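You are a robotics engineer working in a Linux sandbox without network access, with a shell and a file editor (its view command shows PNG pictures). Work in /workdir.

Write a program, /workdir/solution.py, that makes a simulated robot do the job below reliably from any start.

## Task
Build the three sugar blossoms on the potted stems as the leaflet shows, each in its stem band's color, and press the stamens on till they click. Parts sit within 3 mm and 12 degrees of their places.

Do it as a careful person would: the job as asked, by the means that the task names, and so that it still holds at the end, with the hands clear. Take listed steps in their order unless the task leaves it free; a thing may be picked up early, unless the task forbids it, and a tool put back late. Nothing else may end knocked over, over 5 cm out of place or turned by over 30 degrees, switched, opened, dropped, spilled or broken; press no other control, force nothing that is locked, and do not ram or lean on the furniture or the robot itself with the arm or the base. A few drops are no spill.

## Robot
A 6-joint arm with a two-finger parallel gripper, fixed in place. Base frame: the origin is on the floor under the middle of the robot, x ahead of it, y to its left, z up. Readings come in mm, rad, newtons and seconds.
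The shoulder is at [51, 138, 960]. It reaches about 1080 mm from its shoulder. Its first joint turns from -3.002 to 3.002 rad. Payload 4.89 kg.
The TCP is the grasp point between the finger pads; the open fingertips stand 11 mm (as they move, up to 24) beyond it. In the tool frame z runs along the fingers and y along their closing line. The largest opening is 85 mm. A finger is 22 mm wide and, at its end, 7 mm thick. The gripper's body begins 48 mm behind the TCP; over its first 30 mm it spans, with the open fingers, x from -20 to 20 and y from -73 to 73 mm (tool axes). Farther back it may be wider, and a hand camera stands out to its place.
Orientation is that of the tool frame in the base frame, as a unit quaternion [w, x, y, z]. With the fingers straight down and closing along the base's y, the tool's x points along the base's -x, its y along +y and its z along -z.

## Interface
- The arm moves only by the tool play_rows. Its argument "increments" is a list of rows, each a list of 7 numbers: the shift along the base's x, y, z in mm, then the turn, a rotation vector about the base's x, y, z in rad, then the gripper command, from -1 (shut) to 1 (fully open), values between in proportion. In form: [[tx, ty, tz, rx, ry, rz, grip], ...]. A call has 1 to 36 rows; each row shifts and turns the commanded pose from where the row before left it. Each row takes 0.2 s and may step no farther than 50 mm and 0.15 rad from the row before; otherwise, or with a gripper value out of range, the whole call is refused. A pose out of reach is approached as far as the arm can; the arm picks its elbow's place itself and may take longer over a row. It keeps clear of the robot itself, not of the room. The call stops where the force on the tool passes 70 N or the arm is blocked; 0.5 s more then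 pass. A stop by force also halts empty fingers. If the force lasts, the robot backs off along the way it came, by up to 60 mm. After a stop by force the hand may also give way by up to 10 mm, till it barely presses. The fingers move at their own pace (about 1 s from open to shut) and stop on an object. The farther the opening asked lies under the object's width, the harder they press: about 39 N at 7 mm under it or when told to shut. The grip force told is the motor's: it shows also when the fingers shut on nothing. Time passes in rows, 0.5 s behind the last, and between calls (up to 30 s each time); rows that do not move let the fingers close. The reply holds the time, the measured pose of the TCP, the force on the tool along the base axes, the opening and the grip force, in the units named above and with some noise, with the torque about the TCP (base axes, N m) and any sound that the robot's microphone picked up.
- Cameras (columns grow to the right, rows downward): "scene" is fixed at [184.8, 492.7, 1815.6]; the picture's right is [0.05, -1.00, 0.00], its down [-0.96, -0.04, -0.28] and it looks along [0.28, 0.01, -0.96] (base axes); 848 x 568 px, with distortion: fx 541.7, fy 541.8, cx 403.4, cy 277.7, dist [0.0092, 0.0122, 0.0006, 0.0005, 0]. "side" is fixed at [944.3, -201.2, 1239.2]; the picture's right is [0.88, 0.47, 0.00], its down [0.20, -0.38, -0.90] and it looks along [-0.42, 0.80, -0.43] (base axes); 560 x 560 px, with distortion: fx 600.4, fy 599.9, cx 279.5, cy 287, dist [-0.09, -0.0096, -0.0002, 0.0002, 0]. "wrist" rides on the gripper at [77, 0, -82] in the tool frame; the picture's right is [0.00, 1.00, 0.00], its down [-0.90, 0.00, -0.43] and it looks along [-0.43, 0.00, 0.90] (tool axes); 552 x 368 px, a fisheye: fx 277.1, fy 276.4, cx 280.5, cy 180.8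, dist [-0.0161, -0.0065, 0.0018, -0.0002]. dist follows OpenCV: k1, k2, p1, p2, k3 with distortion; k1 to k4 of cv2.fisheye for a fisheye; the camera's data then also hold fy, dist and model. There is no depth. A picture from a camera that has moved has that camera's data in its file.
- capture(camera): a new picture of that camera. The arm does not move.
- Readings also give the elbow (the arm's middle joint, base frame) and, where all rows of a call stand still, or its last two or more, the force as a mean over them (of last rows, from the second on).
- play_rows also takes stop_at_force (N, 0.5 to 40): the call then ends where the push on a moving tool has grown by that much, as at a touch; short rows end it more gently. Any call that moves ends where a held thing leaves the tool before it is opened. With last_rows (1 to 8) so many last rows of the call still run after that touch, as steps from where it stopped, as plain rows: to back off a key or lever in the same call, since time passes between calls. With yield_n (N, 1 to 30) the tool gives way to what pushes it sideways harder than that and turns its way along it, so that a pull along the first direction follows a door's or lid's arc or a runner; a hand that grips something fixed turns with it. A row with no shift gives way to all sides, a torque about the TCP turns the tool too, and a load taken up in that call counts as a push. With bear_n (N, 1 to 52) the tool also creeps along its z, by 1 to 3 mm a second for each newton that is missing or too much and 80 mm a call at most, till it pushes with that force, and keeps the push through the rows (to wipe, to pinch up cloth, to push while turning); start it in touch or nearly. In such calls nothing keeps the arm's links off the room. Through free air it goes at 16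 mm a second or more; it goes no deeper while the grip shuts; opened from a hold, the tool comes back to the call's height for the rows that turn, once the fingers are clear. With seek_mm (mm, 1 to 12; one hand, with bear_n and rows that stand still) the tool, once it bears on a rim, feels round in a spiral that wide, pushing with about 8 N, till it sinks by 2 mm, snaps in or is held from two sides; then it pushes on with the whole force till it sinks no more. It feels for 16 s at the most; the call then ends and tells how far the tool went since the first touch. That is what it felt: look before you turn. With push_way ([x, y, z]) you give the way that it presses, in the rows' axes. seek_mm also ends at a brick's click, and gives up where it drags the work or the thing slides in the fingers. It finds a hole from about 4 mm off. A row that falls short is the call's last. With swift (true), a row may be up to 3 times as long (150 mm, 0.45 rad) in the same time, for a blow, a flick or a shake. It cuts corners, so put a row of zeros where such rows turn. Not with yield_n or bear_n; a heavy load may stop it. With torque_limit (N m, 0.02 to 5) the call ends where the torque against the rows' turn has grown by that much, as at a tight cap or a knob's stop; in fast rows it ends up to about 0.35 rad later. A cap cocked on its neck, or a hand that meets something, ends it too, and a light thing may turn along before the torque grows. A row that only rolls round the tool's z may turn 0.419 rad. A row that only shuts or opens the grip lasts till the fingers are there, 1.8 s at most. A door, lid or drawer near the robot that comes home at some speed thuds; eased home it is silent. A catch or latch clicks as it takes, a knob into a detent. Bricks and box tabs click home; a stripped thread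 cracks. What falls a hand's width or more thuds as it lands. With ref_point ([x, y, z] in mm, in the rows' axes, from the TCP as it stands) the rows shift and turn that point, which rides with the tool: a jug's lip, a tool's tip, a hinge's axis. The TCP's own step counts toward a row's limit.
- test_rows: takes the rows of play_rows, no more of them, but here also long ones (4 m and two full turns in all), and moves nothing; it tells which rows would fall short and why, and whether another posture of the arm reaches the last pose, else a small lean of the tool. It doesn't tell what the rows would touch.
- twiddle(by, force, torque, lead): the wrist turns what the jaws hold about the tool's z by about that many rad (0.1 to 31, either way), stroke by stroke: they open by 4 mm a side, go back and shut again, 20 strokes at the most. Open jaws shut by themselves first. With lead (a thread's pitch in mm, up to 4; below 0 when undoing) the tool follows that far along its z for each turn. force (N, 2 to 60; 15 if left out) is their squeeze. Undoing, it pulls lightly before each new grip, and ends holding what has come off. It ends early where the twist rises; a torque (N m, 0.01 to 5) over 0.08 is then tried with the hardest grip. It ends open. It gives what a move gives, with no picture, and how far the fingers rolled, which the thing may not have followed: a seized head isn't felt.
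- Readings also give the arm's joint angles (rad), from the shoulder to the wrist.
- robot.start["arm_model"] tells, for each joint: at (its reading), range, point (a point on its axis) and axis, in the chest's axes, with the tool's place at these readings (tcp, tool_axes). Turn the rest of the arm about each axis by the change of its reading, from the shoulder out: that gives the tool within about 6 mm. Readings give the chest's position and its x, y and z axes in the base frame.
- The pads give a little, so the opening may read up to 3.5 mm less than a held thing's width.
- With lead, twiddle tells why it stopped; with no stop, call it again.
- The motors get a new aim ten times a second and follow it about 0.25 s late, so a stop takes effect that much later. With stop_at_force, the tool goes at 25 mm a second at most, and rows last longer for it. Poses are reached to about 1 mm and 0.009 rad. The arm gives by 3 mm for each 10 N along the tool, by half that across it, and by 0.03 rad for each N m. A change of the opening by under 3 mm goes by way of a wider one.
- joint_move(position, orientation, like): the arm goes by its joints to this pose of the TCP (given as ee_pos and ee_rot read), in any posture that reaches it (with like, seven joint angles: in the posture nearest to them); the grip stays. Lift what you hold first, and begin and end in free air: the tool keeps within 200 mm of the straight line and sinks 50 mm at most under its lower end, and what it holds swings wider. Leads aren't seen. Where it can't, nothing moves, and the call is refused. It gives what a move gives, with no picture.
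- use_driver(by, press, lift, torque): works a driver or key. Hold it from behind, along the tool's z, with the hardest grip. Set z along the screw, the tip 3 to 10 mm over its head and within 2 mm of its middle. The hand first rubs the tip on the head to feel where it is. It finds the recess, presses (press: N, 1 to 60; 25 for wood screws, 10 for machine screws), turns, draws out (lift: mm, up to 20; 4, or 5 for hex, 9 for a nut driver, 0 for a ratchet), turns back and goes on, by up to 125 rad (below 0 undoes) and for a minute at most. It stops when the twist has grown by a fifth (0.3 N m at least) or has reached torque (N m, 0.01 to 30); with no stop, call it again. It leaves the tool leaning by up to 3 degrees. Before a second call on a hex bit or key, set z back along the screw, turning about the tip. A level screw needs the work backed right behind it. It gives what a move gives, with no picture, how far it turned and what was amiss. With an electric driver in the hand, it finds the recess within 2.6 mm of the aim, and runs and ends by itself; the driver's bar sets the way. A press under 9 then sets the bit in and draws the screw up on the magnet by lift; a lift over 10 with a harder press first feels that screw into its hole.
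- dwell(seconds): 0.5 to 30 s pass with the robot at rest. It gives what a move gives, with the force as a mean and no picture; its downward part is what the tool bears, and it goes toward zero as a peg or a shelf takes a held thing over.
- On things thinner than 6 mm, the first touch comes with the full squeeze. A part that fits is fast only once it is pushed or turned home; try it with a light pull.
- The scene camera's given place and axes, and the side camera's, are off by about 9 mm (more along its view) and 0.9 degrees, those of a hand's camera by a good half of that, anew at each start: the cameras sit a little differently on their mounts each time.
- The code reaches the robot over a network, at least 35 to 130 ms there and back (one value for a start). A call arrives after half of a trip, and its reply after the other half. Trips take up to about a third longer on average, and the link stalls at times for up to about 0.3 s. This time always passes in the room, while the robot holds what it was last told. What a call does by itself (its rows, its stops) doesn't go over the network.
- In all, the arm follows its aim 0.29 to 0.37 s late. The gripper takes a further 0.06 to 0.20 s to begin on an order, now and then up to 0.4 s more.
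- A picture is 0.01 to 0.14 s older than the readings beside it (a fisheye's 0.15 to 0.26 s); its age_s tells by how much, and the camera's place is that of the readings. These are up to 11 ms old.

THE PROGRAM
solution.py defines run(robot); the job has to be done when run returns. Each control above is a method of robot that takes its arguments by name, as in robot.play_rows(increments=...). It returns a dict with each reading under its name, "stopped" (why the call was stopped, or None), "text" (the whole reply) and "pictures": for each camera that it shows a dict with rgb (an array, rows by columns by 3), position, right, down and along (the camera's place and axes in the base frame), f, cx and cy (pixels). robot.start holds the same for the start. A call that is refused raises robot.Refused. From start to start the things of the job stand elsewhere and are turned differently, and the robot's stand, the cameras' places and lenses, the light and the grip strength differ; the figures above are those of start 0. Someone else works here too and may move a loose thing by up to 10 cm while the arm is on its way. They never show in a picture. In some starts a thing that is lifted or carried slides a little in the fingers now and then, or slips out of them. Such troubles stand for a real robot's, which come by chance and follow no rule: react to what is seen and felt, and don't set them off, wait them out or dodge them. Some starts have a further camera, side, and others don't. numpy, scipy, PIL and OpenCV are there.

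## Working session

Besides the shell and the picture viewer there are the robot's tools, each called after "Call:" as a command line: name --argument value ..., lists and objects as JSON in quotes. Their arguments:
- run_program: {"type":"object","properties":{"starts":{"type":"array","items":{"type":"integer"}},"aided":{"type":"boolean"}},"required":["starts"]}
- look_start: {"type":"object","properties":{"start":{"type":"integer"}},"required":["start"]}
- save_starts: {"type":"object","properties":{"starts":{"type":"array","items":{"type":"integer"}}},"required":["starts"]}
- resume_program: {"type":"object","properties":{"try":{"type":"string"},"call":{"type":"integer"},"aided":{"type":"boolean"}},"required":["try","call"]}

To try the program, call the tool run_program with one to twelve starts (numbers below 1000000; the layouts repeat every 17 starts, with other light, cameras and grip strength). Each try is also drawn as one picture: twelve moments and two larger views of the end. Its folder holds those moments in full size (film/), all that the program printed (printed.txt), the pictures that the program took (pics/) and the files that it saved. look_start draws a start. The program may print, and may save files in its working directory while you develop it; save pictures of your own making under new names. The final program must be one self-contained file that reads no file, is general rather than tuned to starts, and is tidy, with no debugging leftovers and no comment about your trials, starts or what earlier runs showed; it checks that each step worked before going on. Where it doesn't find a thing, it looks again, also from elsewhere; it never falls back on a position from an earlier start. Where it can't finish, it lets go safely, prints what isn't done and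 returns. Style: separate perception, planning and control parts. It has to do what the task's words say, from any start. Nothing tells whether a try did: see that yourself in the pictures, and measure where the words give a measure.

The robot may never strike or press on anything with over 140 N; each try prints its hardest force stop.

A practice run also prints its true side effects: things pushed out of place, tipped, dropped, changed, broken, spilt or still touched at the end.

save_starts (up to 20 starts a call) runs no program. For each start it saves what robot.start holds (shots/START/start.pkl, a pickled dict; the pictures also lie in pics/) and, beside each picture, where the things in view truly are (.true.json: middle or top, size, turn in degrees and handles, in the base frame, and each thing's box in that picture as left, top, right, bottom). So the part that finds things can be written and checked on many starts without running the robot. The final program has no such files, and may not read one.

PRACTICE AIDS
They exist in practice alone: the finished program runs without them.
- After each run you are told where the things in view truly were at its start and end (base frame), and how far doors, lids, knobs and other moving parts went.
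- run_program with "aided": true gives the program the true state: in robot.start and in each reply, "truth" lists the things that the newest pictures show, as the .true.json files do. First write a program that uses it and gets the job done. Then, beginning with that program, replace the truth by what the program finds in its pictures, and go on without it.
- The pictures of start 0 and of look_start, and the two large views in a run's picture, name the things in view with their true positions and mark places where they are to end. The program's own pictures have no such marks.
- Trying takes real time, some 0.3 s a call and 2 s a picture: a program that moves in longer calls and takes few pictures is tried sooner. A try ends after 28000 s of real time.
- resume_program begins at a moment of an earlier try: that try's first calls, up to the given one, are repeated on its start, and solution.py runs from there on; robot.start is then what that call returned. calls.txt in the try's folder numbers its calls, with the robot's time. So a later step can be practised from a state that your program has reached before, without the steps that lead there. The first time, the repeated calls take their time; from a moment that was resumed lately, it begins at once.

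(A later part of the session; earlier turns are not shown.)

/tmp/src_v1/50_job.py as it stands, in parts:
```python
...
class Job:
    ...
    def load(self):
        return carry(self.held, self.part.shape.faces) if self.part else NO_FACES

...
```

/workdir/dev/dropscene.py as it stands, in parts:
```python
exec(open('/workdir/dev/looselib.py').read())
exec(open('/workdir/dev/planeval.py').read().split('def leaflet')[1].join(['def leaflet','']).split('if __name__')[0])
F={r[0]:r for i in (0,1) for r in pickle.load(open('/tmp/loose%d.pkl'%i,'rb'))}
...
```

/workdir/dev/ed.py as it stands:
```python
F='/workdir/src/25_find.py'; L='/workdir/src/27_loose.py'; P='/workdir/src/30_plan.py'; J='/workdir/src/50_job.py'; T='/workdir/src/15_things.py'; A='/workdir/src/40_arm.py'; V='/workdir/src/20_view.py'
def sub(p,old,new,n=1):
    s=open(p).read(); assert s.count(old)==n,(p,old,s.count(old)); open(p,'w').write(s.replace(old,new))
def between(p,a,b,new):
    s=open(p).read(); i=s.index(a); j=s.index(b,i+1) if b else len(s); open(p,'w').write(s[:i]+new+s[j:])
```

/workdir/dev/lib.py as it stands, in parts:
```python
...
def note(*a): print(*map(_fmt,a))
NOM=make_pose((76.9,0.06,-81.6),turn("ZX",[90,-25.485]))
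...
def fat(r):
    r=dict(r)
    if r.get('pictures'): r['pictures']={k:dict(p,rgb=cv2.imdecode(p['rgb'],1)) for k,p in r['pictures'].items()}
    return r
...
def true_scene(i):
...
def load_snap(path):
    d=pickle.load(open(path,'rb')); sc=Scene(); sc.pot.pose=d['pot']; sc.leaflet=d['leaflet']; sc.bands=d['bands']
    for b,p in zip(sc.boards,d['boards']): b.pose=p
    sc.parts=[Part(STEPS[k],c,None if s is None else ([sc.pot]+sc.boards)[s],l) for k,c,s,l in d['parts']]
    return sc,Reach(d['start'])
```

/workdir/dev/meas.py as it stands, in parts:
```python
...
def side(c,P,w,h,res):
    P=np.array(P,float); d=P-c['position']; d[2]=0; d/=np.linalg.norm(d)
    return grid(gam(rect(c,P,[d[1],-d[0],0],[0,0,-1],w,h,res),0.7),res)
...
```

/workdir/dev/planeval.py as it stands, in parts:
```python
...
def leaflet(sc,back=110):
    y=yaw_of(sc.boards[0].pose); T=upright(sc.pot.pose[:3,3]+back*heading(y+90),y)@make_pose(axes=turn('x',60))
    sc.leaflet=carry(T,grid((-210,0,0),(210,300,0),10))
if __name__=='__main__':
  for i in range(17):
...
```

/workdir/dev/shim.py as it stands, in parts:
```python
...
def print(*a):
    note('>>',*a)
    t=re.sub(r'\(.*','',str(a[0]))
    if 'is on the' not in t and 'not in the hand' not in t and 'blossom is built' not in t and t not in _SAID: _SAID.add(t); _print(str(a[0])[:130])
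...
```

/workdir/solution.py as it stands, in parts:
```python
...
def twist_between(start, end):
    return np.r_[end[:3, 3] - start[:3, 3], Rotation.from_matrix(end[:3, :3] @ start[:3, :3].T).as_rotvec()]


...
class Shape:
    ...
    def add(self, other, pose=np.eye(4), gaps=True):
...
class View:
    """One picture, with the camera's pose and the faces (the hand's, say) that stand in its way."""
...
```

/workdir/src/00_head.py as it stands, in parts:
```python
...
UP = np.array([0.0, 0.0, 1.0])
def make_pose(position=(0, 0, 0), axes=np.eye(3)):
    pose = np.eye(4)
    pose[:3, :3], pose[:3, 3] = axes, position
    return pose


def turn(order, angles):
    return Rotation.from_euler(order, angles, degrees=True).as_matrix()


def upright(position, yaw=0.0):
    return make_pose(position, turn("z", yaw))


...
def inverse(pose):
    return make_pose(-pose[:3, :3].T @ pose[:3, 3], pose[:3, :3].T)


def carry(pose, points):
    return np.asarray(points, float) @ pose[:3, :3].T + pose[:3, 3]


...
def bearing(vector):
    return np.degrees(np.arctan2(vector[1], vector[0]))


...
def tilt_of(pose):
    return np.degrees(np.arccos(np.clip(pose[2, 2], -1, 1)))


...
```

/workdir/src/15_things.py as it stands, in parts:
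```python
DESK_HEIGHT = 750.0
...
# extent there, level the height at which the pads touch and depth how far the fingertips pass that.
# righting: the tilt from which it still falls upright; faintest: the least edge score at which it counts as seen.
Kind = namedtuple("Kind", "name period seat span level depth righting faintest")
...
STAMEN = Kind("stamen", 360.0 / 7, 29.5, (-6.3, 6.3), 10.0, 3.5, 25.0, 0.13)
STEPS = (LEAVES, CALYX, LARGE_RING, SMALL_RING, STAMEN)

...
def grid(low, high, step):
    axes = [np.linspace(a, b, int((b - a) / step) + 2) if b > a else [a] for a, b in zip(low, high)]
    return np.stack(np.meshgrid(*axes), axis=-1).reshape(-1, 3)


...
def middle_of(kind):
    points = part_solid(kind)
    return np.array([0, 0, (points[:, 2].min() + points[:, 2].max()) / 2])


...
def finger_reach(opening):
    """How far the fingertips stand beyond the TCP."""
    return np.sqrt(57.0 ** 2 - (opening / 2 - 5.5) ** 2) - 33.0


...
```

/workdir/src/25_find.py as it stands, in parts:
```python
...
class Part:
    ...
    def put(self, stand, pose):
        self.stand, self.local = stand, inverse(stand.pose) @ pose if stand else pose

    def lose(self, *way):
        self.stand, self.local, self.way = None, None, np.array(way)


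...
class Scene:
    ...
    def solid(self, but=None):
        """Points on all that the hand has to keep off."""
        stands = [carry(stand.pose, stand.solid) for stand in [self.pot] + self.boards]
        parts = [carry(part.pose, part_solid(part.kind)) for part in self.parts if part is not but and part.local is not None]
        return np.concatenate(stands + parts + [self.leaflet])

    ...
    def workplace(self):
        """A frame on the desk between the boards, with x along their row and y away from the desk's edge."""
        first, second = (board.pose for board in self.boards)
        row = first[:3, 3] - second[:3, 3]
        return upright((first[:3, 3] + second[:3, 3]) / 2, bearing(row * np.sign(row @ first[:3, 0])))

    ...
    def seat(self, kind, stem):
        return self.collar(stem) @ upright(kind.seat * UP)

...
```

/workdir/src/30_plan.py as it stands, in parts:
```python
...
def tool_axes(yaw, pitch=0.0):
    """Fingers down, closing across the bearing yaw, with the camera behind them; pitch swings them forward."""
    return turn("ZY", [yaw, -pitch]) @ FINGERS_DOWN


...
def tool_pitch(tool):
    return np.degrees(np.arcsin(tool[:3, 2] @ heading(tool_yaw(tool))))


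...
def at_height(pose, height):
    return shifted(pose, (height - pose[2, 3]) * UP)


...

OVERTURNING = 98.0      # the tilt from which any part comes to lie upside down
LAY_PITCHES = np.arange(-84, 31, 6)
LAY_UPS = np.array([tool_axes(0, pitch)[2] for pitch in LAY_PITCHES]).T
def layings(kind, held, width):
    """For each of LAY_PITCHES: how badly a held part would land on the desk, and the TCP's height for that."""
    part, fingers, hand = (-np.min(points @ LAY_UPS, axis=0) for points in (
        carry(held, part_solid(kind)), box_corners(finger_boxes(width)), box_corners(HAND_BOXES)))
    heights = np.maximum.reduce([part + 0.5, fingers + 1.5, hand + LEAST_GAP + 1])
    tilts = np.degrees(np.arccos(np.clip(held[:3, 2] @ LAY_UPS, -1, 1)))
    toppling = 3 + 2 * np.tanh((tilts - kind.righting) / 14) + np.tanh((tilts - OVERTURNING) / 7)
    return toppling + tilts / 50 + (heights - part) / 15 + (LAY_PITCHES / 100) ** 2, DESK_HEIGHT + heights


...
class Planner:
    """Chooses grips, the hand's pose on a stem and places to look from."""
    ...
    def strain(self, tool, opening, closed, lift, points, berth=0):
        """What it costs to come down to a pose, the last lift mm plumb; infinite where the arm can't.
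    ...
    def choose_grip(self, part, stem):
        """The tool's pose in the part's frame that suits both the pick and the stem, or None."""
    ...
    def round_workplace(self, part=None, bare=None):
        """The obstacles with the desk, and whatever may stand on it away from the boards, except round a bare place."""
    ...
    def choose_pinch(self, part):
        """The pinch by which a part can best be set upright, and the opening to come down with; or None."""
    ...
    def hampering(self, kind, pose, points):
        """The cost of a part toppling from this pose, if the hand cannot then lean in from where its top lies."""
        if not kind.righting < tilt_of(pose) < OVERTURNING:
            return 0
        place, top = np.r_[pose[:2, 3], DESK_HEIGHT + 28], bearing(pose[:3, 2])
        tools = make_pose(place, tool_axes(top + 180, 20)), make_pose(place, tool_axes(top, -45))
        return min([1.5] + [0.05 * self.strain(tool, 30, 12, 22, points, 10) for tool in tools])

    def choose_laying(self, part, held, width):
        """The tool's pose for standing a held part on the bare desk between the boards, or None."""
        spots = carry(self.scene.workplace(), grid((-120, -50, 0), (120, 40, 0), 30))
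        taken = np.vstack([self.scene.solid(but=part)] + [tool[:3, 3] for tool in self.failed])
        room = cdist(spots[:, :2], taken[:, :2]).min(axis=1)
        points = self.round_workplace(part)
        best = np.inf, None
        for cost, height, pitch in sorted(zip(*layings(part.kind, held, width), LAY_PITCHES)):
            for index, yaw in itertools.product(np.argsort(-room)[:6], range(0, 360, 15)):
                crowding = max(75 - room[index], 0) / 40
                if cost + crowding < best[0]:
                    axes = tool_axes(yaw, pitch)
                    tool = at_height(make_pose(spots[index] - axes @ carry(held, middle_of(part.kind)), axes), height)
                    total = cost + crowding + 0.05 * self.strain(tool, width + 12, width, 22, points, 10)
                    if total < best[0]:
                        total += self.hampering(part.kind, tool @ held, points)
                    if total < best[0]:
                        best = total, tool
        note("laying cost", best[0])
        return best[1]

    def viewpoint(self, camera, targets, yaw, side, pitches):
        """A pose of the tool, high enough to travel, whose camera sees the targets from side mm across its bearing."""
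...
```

View /tmp/a.png

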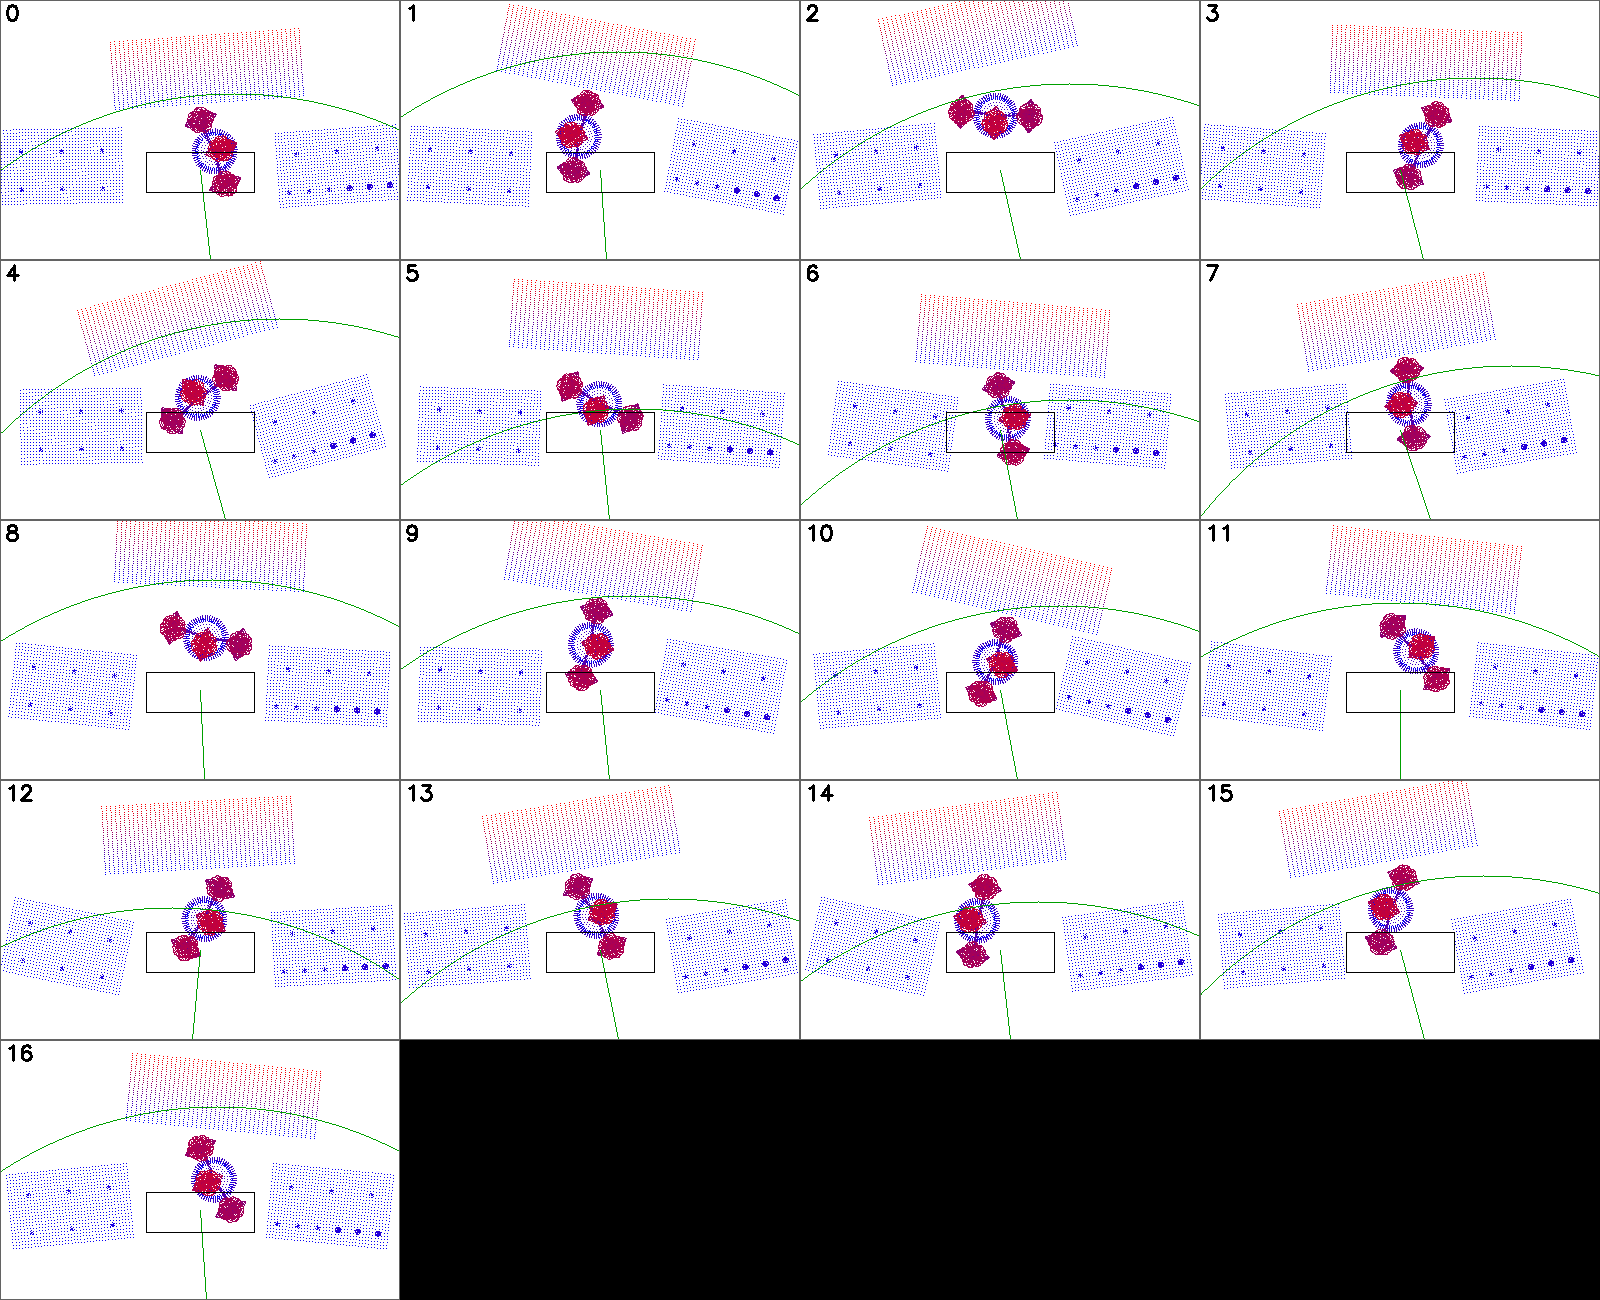

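```bash
cd /workdir; cat > /tmp/e1.py <<'E'
exec(open('/workdir/dev/ed.py').read())
between(T,'# righting: the tilt','STEPS = (','''# Let go on the desk, it falls upright from a tilt under righting and upside down from one over overturning.
# faintest: the least edge score at which it counts as seen.
Kind = namedtuple("Kind", "name period seat span level depth righting overturning faintest")
LEAVES = Kind("leaf pair", 180.0, 0.8, (-37.0, 37.0), 5.0, 12.0, 70.0, 98.0, 0.28)
CALYX = Kind("calyx", 72.0, 6.8, (-11.8, 14.5), 11.3, 9.0, 25.0, 98.0, 0.17)
LARGE_RING = Kind("large ring", 72.0, 17.5, (-26.7, 28.2), 12.8, 12.0, 90.0, 98.0, 0.17)
SMALL_RING = Kind("small ring", 72.0, 23.5, (-20.6, 19.9), 13.3, 8.0, 90.0, 98.0, 0.12)
STAMEN = Kind("stamen", 360.0 / 7, 29.5, (-6.3, 6.3), 10.0, 3.5, 25.0, 150.0, 0.13)
''')
sub(P,'''OVERTURNING = 98.0      # the tilt from which any part comes to lie upside down
''','')
sub(P,'(tilts - OVERTURNING)','(tilts - kind.overturning)')
sub(P,'< OVERTURNING:','< kind.overturning:')
sub(P,'''        spots = carry(self.scene.workplace(), grid((-120, -50, 0), (120, 40, 0), 30))
        taken = np.vstack([self.scene.solid(but=part)] + [tool[:3, 3] for tool in self.failed])
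        room = cdist(spots[:, :2], taken[:, :2]).min(axis=1)
''','''        spots = carry(self.scene.workplace(), grid((-140, -60, 0), (140, 40, 0), 20))
        taken = np.vstack([self.scene.solid(but=part)] + [tool[:3, 3] for tool in self.failed])
        room = np.min(cdist(spots[:, :2], taken[:, :2]) * np.where(taken[:, 2] < DESK_HEIGHT + 10, 1.6, 1), axis=1)
''')
E
python /tmp/e1.py; cat > /tmp/v2.py <<'E'
exec(open('/workdir/dev/planeval.py').read().split('if __name__')[0])
def trial(sc,Re,part,rel,tag):
    P=Planner(sc,Re); W=sc.workplace(); out=[]
    axes=tool_axes(0,90-rel); pose=make_pose((0,0,0),turn('y',-90)); tool=make_pose(carry(pose,(0,0,6))-axes@(0,0,finger_reach(12)-4),axes); held=inverse(tool)@pose
    for k in range(4):
        part.lose((0,0,0)); t=time.time(); L=P.choose_laying(part,held,12)
        if L is None: out.append('nolay'); break
        q=L@held; out.append('lay(%d,%d p%.0f t%.0f %.0fs)'%(*carry(inverse(W),q[:3,3])[:2],tool_pitch(L),tilt_of(q),time.time()-t))
        if tilt_of(q)<20: out.append('UP' if (setattr(part,'local',upright((*q[:2,3],750.4))) or P.choose_grip(part,0) is not None) else 'NOGRIP'); break
        part.local=make_pose((*q[:2,3],756),turn('ZY',[bearing(q[:3,2]),90])); ch=P.choose_pinch(part)
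        if not ch: out.append('nopinch'); break
        held=inverse(ch[0].tool)@part.local; out.append('rel%.0f'%(180-tilt_of(inverse(held))))
    print(tag,rel,' '.join(out),flush=True)
sc,Re=load_snap('/tmp/s210.pkl'); part=[p for p in sc.parts if p.stand is None][0]
for rel in (130,110): trial(sc,Re,part,rel,'210')
for i in (0,5,7,10,14):
    sc,Re=true_scene(i); leaflet(sc)
    for k in STEPS[:4]:
        for st,p in enumerate([p for p in sc.parts if p.kind is k]): p.put(sc.pot,sc.seat(k,st))
    trial(sc,Re,[p for p in sc.parts if p.kind is STAMEN][0],130,i)
E
python /tmp/v2.py
```

```text
210 130 lay(-77,-60 p0 t130 19s) rel60 lay(-65,-59 p-60 t0 1s) UP
210 110 lay(-58,-56 p12 t122 22s) rel60 lay(-65,-59 p-60 t0 1s) UP
0 130 lay(-89,-54 p-54 t76 13s) rel60 lay(-84,-59 p-54 t6 3s) UP
5 130 lay(-90,-55 p-24 t106 32s) rel30 lay(-83,-59 p30 t0 2s) UP
7 130 lay(-59,-56 p0 t130 19s) rel60 lay(-65,-60 p-60 t0 1s) UP
10 130 lay(89,-53 p-48 t82 23s) rel30 lay(65,-60 p30 t0 1s) UP
14 130 lay(83,-18 p-24 t106 32s) rel60 lay(65,-60 p-60 t0 4s) UP
```

```bash
cd /workdir; cat > /tmp/e1.py <<'E'
exec(open('/workdir/dev/ed.py').read())
between(P,'    def hampering(self','    def viewpoint(','''    def hampering(self, spot, top, points):
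        """The cost of a part toppling toward the bearing top, if the hand cannot then lean in from that side."""
        tools = [make_pose(spot + 28 * UP, tool_axes(yaw, pitch)) for yaw, pitch in ((top + 180, 20), (top, -45))]
        return min([1.5] + [0.05 * self.strain(tool, 30, 12, 22, points, 10) for tool in tools])

    def choose_laying(self, part, held, width):
        """The tool's pose for standing a held part on the bare desk between the boards, or None."""
        kind, points = part.kind, self.round_workplace(part)
        spots = carry(self.scene.workplace(), grid((-140, -60, 0), (140, 40, 0), 20))
        taken = np.vstack([self.scene.solid(but=part)] + [tool[:3, 3] for tool in self.failed])
        room = np.min(cdist(spots[:, :2], taken[:, :2]) * np.where(taken[:, 2] < DESK_HEIGHT + 10, 1.6, 1), axis=1)
        hampering = functools.cache(lambda index, top: self.hampering(spots[index], top, points))
        best = np.inf, None
        for cost, height, pitch in sorted(zip(*layings(kind, held, width), LAY_PITCHES)):
            for index, yaw in itertools.product(np.argsort(-room)[:6], range(0, 360, 15)):
                total, axes = cost + max(75 - room[index], 0) / 40, tool_axes(yaw, pitch)
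                tool = at_height(make_pose(spots[index] - axes @ carry(held, middle_of(kind)), axes), height)
                if total < best[0] and kind.righting < tilt_of(tool @ held) < kind.overturning:
                    total += hampering(index, 15 * round(bearing((tool @ held)[:3, 2]) / 15))
                if total < best[0]:
                    total += 0.05 * self.strain(tool, width + 12, width, 22, points, 10)
                if total < best[0]:
                    best = total, tool
        note("laying cost", best[0])
        return best[1]

''')
E
python /tmp/e1.py; python --version; python /tmp/v2.py
```

```text
Python 3.13.15
210 130 lay(-77,-58 p0 t130 9s) rel60 lay(-65,-59 p-60 t0 1s) UP
210 110 lay(-58,-56 p12 t122 7s) rel60 lay(-65,-59 p-60 t0 1s) UP
0 130 lay(-89,-54 p-54 t76 10s) rel60 lay(-84,-59 p-54 t6 3s) UP
5 130 lay(-89,-53 p-24 t106 8s) rel30 lay(-83,-59 p30 t0 2s) UP
7 130 lay(-59,-56 p0 t130 9s) rel60 lay(-65,-60 p-60 t0 1s) UP
10 130 lay(78,-65 p-60 t70 9s) rel40 lay(65,-61 p30 t10 1s) UP
14 130 lay(85,-18 p-24 t106 13s) rel60 lay(65,-60 p-60 t0 3s) UP
```

```bash
cd /workdir; sed -i 's/grid((-140, -60, 0), (140, 40, 0), 20)/grid((-140, -50, 0), (140, 40, 0), 20)/' src/30_plan.py; python /tmp/v2.py; cat > /tmp/v4.py <<'E'
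exec(open('/workdir/dev/lib.py').read())
for f in sorted(glob.glob('/workdir/runs/024*/log.pkl')+glob.glob('/workdir/runs/015*/log.pkl'))[::2]:
    s=fat(pickle.load(open(f,'rb'))[0][2]); w,x,y,z=s['ee_rot']; T=make_pose(s['ee_pos'],Rotation.from_quat([x,y,z,w]).as_matrix()); v=View(s['pictures']['wrist'])
    print(f.split('/')[3],twist_between(NOM,inverse(T)@v.given_pose)*[1,1,1,57,57,57],v.focal,v.rgb.shape,v.fisheye,list(s['pictures']))
E
python /tmp/v4.py
cat > dev/lint.py <<'E'
import ast,sys,collections,re
src=open('/workdir/solution.py').read(); tree=ast.parse(src)
for i,l in enumerate(src.split('\n'),1):
    if len(l)>120: print('long',i,len(l),l.strip()[:70])
words=collections.Counter(re.findall(r'\w+',src))
for n in ast.walk(tree):
    if isinstance(n,(ast.FunctionDef,ast.ClassDef)) and words[n.name]<2 and not n.name.startswith('__') and n.name!='run': print('unused def',n.name)
    if isinstance(n,ast.FunctionDef):
        st={x.id for x in ast.walk(n) if isinstance(x,ast.Name) and isinstance(x.ctx,ast.Store)}|{a.arg for a in n.args.args}
        ld={x.id for x in ast.walk(n) if isinstance(x,ast.Name) and isinstance(x.ctx,ast.Load)}
        if st-ld-{'_','self'}: print('unused local',n.name,st-ld-{'_','self'})
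for n in tree.body:
    if isinstance(n,ast.Assign):
        for x in ast.walk(n):
            if isinstance(x,ast.Name) and isinstance(x.ctx,ast.Store) and words[x.id]<2: print('unused global',x.id)
at=collections.defaultdict(set)
for x in ast.walk(tree):
    if isinstance(x,ast.Attribute): at[x.attr].add(type(x.ctx).__name__)
print('write-only attrs',[k for k,v in at.items() if v=={'Store'}])
E
python dev/build.py final; python dev/lint.py; python -m pyflakes solution.py 2>&1 | head -3
```

```text
210 130 lay(-77,-48 p0 t130 7s) rel60 lay(-65,-49 p-60 t0 1s) UP
210 110 lay(-58,-48 p12 t122 6s) rel60 lay(-65,-49 p-60 t0 1s) UP
0 130 lay(-88,-42 p-48 t82 12s) rel60 lay(-102,-50 p-60 t0 3s) UP
5 130 lay(-78,-45 p-6 t124 8s) rel60 lay(-84,-50 p-60 t0 2s) UP
7 130 lay(-61,-45 p6 t136 8s) rel60 lay(-65,-50 p-60 t0 1s) UP
10 130 lay(78,-55 p-60 t70 9s) rel40 lay(65,-51 p30 t10 1s) UP
14 130 lay(85,-41 p-24 t106 12s) rel60 lay(65,-50 p-60 t0 3s) UP
015_start102 [ 0.14  1.04  0.85 -0.03 -0.   -0.02] [277.1 276.4] (368, 552, 3) True ['scene', 'wrist', 'side']
015_start104 [ 1.   -0.46  0.9   0.01  0.02 -0.07] [277.1 276.4] (368, 552, 3) True ['scene', 'wrist', 'side']
015_start106 [-0.6  -0.96  0.8  -0.05  0.02 -0.03] [277.1 276.4] (368, 552, 3) True ['scene', 'wrist', 'side']
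015_start108 [ 0.9   0.24  0.7   0.02 -0.1  -0.05] [277.1 276.4] (368, 552, 3) True ['scene', 'wrist', 'side']
024_start209 [-0.2   0.64  0.8  -0.07  0.01 -0.02] [277.1 276.4] (368, 552, 3) True ['scene', 'wrist', 'side']
024_start211 [ 0.7   0.64  0.5  -0.01 -0.03  0.01] [277.1 276.4] (368, 552, 3) True ['scene', 'wrist', 'side']
024_start213 [ 0.7  -0.86  1.2  -0.    0.01 -0.  ] [277.1 276.4] (368, 552, 3) True ['scene', 'wrist', 'side']
024_start216 [ 0.3   0.34  0.8  -0.03 -0.06  0.05] [277.1 276.4] (368, 552, 3) True ['scene', 'wrist', 'side']
024_start219 [-1.4  -0.96  5.1   0.13 -0.09  0.02] [277.1 276.4] (368, 552, 3) True ['scene', 'wrist', 'side']
2132 lines
long 268 124 return shape.add(blade_ring(petal, 5, (0, 0, 1.0), colour, 12, first))
long 319 123 wall = [circle(38 + 12 * z / RIM_HEIGHT, z, 56) for z in np.linspace(0
long 578 124 travel = np.linalg.norm(search * (np.linalg.norm(twists[:, :3], axis=1
long 664 123 points, marks = cv2.SIFT_create(1500, contrastThreshold=0.02, enable_p
long 688 121 a, b = (np.einsum("nij,nj->ni", pose[:, :3, :3], matches.rays[:, side]
long 699 121 return views[0].focal[0] * np.sum(planes[0] * b, axis=1) / np.sqrt(np.
long 728 127 sheet = make_pose(middle - upward * (middle[2] - DESK_HEIGHT) / upward
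long 801 126 parts = [carry(part.pose, part_solid(part.kind)) for part in self.part
long 811 122 things = [(part.colour, carry(part.pose, part_solid(part.kind))) for p
long 860 122 """Follows a stand that may have been moved, in views from all round. 
long 880 121 spins = [0.0] if part.kind is STAMEN else np.arange(0, part.kind.perio
long 919 125 fits = [fit_edges(part.shape, start, [view], Freedom(twists[:count], s
long 994 128 pixels = view.project(place + cell * np.mgrid[-slack - 15:slack + 16, 
long 1061 125 self.upper_arm, self.forearm = (np.linalg.norm(np.cross(points[a] - po
long 1137 124 local = local[np.all((local > boxes[:, 0].min(axis=0) - most) & (local
long 1179 126 offsets, heights = np.array(list(itertools.product(np.arange(-12, 13, 
long 1186 122 (low, high), (far_low, far_high) = ([way * np.where(inside > margin, w
long 1285 122 for rise, spin in itertools.product(np.arange(0, max(lift_off(kind) - 
long 1329 126 return np.r_[self.scene.solid(but=part), carry(frame, np.r_[desk, desk
long 1337 125 options.append(Pinch(cost + misses + layings(part.kind, inverse(tool) 
long 1357 124 key=lambda shift: sum(cdist(body * (1, 1, 0) + share * shift, walls).m
long 1366 122 for lead, pitch, yaw in itertools.product((0, 4, 8, 11, 18), DRAG_PITC
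long 1409 123 for rank, (pitch, ahead, across) in enumerate(itertools.product(pitche
long 1413 131 tool = self.reach.pulled_in(make_pose(tool[:3, 3], turn("z", -np.sign(
long 1513 123 self.reading = self.robot.play_rows(increments=[[*map(float, twist), s
long 1562 132 self.play(8 * [self.goal] + self.reach.path(self.goal, shifted(self.go
long 1724 128 seen = any(scene.track(stand, self.look_round(before[:3, 3] + 60 * UP,
long 1751 121 Things of its colour that lay about from the first are passed over til
long 1813 122 if part.stand is not scene.pot and views[0].sees(carry(scene.pot.pose,
unused local measure_part {'share'}
write-only attrs []
python3.13: No module named pyflakes
```

```bash
cd /workdir; grep -E "probe|lead|spindle|mount|>>" runs/024_start219/notes.txt | cut -c1-150 | awk '{print}' | sed -n '1,200p' | grep -v "is on the" | awk '/spindle [0-9]/{n=0} {n++; if (n<12) print}' | tail -75; cat dev/final_err.py
```

```text
168 t262 lead [0.56 0.58 0.  ] Placing(cost=np.float64(0.00013220053365576236), spin=np.float64(0.0), rise=np.float64(0.8))
194 t306 spindle 1 edge 0.44 182.48 moved [-0.2   0.05  0.42] [0.07 0.07 0.18]
197 t311 probe [-0.19 -0.31 -1.37] [ 0.12 -0.01 -0.04]
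198 t312 probe [ 0.21 -0.31 -4.17] [0.28 0.62 0.62]
199 t314 probe [-0.09 -0.81 -4.67] [0.55 1.37 1.55]
200 t316 probe [ 0.31  0.49 -7.57] [0.41 1.12 0.42]
200 t316 lead [0.28 0.75 0.  ] Placing(cost=np.float64(0.0004556850290011385), spin=np.float64(0.0), rise=np.float64(0.8))
224 t356 spindle 0 edge 0.37 122.18 moved [0.03 0.11 0.3 ] [0.09 0.11 0.21]
226 t360 probe [-0.31 -0.52 -1.56] [-0.07  0.07 -0.06]
227 t361 probe [-0.01  0.18 -3.26] [ 0.1   0.24 -0.16]
228 t363 probe [ 0.39  0.48 -5.26] [ 0.18  0.02 -0.25]
229 t365 probe [ 0.29 -0.52 -6.06] [1.45 1.45 0.85]
229 t365 lead [0.57 0.57 0.  ] Placing(cost=np.float64(0.1481023032223857), spin=np.float64(288.0), rise=np.float64(0.8))
253 t403 spindle 2 edge 0.32 115.54 moved [-0.29 -0.28  0.27] [0.09 0.14 0.24]
256 t408 probe [-0.39 -0.85 -1.9 ] [ 0.39 -0.01  0.11]
257 t409 probe [-0.29 -0.65 -3.7 ] [0.75 0.73 1.48]
258 t411 probe [ 0.11  0.15 -4.8 ] [ 0.19  0.08 -0.13]
259 t413 probe [ 0.21  0.25 -6.8 ] [ 0.14  0.24 -0.11]
259 t413 lead [0. 0. 0.] Placing(cost=np.float64(1.284107155098636e-05), spin=np.float64(288.0), rise=np.float64(0.8))
282 t447 spindle 1 edge 0.33 132.11 moved [0.06 0.21 0.33] [0.08 0.11 0.2 ]
284 t451 probe [ 0.25  0.43 -1.39] [-0.05 -0.02 -0.01]
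285 t452 probe [ 0.15  0.23 -3.09] [-0.26  0.31  0.16]
286 t454 probe [ 0.55 -0.57 -4.59] [0.15 1.56 0.4 ]
287 t456 probe [-0.05  0.73 -6.79] [0.97 1.08 0.63]
287 t456 lead [0.53 0.6  0.  ] Placing(cost=np.float64(0.0008400696725847379), spin=np.float64(288.0), rise=np.float64(0.8))
311 t492 spindle 0 edge 0.37 64.25 moved [ 0.18 -0.23  0.11] [0.12 0.13 0.25]
318 t501 probe [-0.3   0.33 -1.97] [ 0.16 -0.01 -0.22]
319 t503 probe [-0.4  -0.27 -3.37] [0.9  1.25 0.56]
320 t505 probe [-0.2   1.03 -4.97] [2.3  0.21 1.72]
321 t506 probe [ 0.5   1.23 -7.37] [1.82 0.62 1.57]
321 t506 lead [0.76 0.26 0.  ] Placing(cost=np.float64(0.049312337836962185), spin=np.float64(288.0), rise=np.float64(3.8))
340 t535 >> Trying again: a move was hindered (stopped in row 5: the held thing left the tool; the commanded pose is now the measured one).
341 t537 >> Trying again: the white small ring is not in the hand.
356 t569 >> Left for now: the fingers cannot get at the white small ring.
374 t623 spindle 1 edge 0.37 63.45 moved [-0.01 -0.02 -0.12] [0.11 0.12 0.23]
380 t631 probe [ 0.24 -0.06 -2.65] [-0.31 -0.16  0.89]
381 t633 probe [ 0.24 -0.06 -2.75] [-0.08 -0.11  2.23]
385 t638 probe [ 0.04  0.04 -2.55] [ 0.23 -0.09  0.02]
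386 t639 probe [-0.46  0.24 -2.65] [0.69 0.01 2.23]
387 t640 >> Trying again: the pink small ring met the spindle's tip.
394 t649 spindle 1 edge 0.34 71.30 moved [ 0.1   0.1  -0.05] [0.11 0.12 0.23]
400 t657 probe [ 0.25  0.5  -1.85] [0.11 0.03 0.32]
401 t658 probe [ 0.05  0.4  -2.95] [0.9  1.29 1.98]
406 t665 probe [-0.54 -0.48 -1.85] [ 0.24 -0.19  0.19]
407 t666 probe [-0.64 -0.48 -3.25] [0.18 0.28 0.83]
408 t668 probe [-0.24 -0.08 -5.15] [1.16 1.36 1.67]
409 t670 probe [ 0.06  0.62 -6.55] [1.07 1.   1.17]
409 t670 lead [1.27 1.53 0.  ] Placing(cost=np.float64(0.002885777454869961), spin=np.float64(288.0), rise=np.float64(3.8))
427 t704 >> Left for now: the fingers cannot get at the white small ring.
449 t767 spindle 0 edge 0.33 57.20 moved [ 0.05 -0.22  0.17] [0.15 0.14 0.26]
452 t772 probe [-0.23 -0.3  -2.58] [ 0.1   0.21 -0.08]
453 t773 probe [ 0.37 -0.3  -3.68] [ 0.19  0.14 -0.08]
454 t775 probe [ 0.37 -0.1  -4.38] [0.27 0.59 0.57]
455 t777 probe [ 0.77 -0.1  -6.18] [0.81 1.36 1.09]
455 t777 lead [0.41 0.69 0.  ] Placing(cost=np.float64(0.039699050077952006), spin=np.float64(308.57142857142856), rise=np.float64(3.8))
484 t823 spindle 1 edge 0.28 66.57 moved [-0.01  0.    0.03] [0.14 0.13 0.25]
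488 t829 probe [-0.43 -0.35 -2.22] [-0.13  0.32  0.06]
489 t831 probe [-0.23 -0.35 -3.22] [0.32 0.06 0.13]
490 t833 probe [-0.53 -0.25 -4.12] [ 0.16 -0.06  1.45]
491 t834 probe [-0.43 -0.25 -4.32] [-0.01 -0.07  5.66]
495 t839 probe [ 0.07  0.45 -2.02] [ 0.11 -0.19 -0.23]
496 t841 probe [-0.33 -0.35 -3.82] [ 0.03 -0.08  0.54]
497 t842 probe [-1.33 -0.05 -4.22] [ 0.49 -0.11  1.87]
498 t844 >> Trying again: the yellow stamen met the spindle's tip.
505 t852 spindle 1 edge 0.25 68.74 moved [ 0.03 -0.06 -0.02] [0.14 0.15 0.25]
508 t856 probe [ 0.08  0.31 -2.03] [ 0.14 -0.2  -0.19]
509 t858 probe [ 0.18  0.21 -3.43] [ 0.05  0.21 -0.02]
510 t860 probe [-0.42  0.81 -4.63] [0.8  0.36 1.44]
511 t862 probe [-0.62  0.61 -7.73] [1.25 1.08 0.98]
511 t862 lead [0.61 0.52 0.  ] Placing(cost=np.float64(0.015747065801381844), spin=np.float64(308.57142857142856), rise=np.float64(0.8))
535 t906 >> Left for now: the fingers cannot get at the white small ring.
547 t962 >> Left for now: the fingers cannot get at the white small ring.
548 t995 >> The purple blossom is built.
548 t995 >> The pink blossom is built.
548 t995 >> Not done on the white stem: small ring, stamen.
exec(open('/workdir/dev/lib.py').read())
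# paste-free check of the end state of aided runs: newest truth of everything near the stems
for name in sys.argv[1:]:
    R=Run(name); seen={}
    for i in R.captures():
        T=R.truth(i); p=[t for t in T if t['name']=='potted stems']
        if not p: continue
        P=upright((*p[0]['centre'][:2],750),p[0]['yaw'])
        for t in T:
            k=KINDS.get(t['name'])
            for s in range(3) if k else ():
                c=carry(P,COLLARS[s]+(0,0,k.seat+CENTRE[k][2]))
                if np.linalg.norm((t['centre']-c)[:2])<9 and abs(t['centre'][2]-c[2])<8: seen[s,k.name]=(t['centre'][2]-c[2],wrap(t['yaw']-p[0]['yaw'],k.period)*(k is not STAMEN))
    a=np.abs(list(seen.values())); print(name,len(seen),'max dz %.1f max spin %.0f'%tuple(a.max(0)))
```

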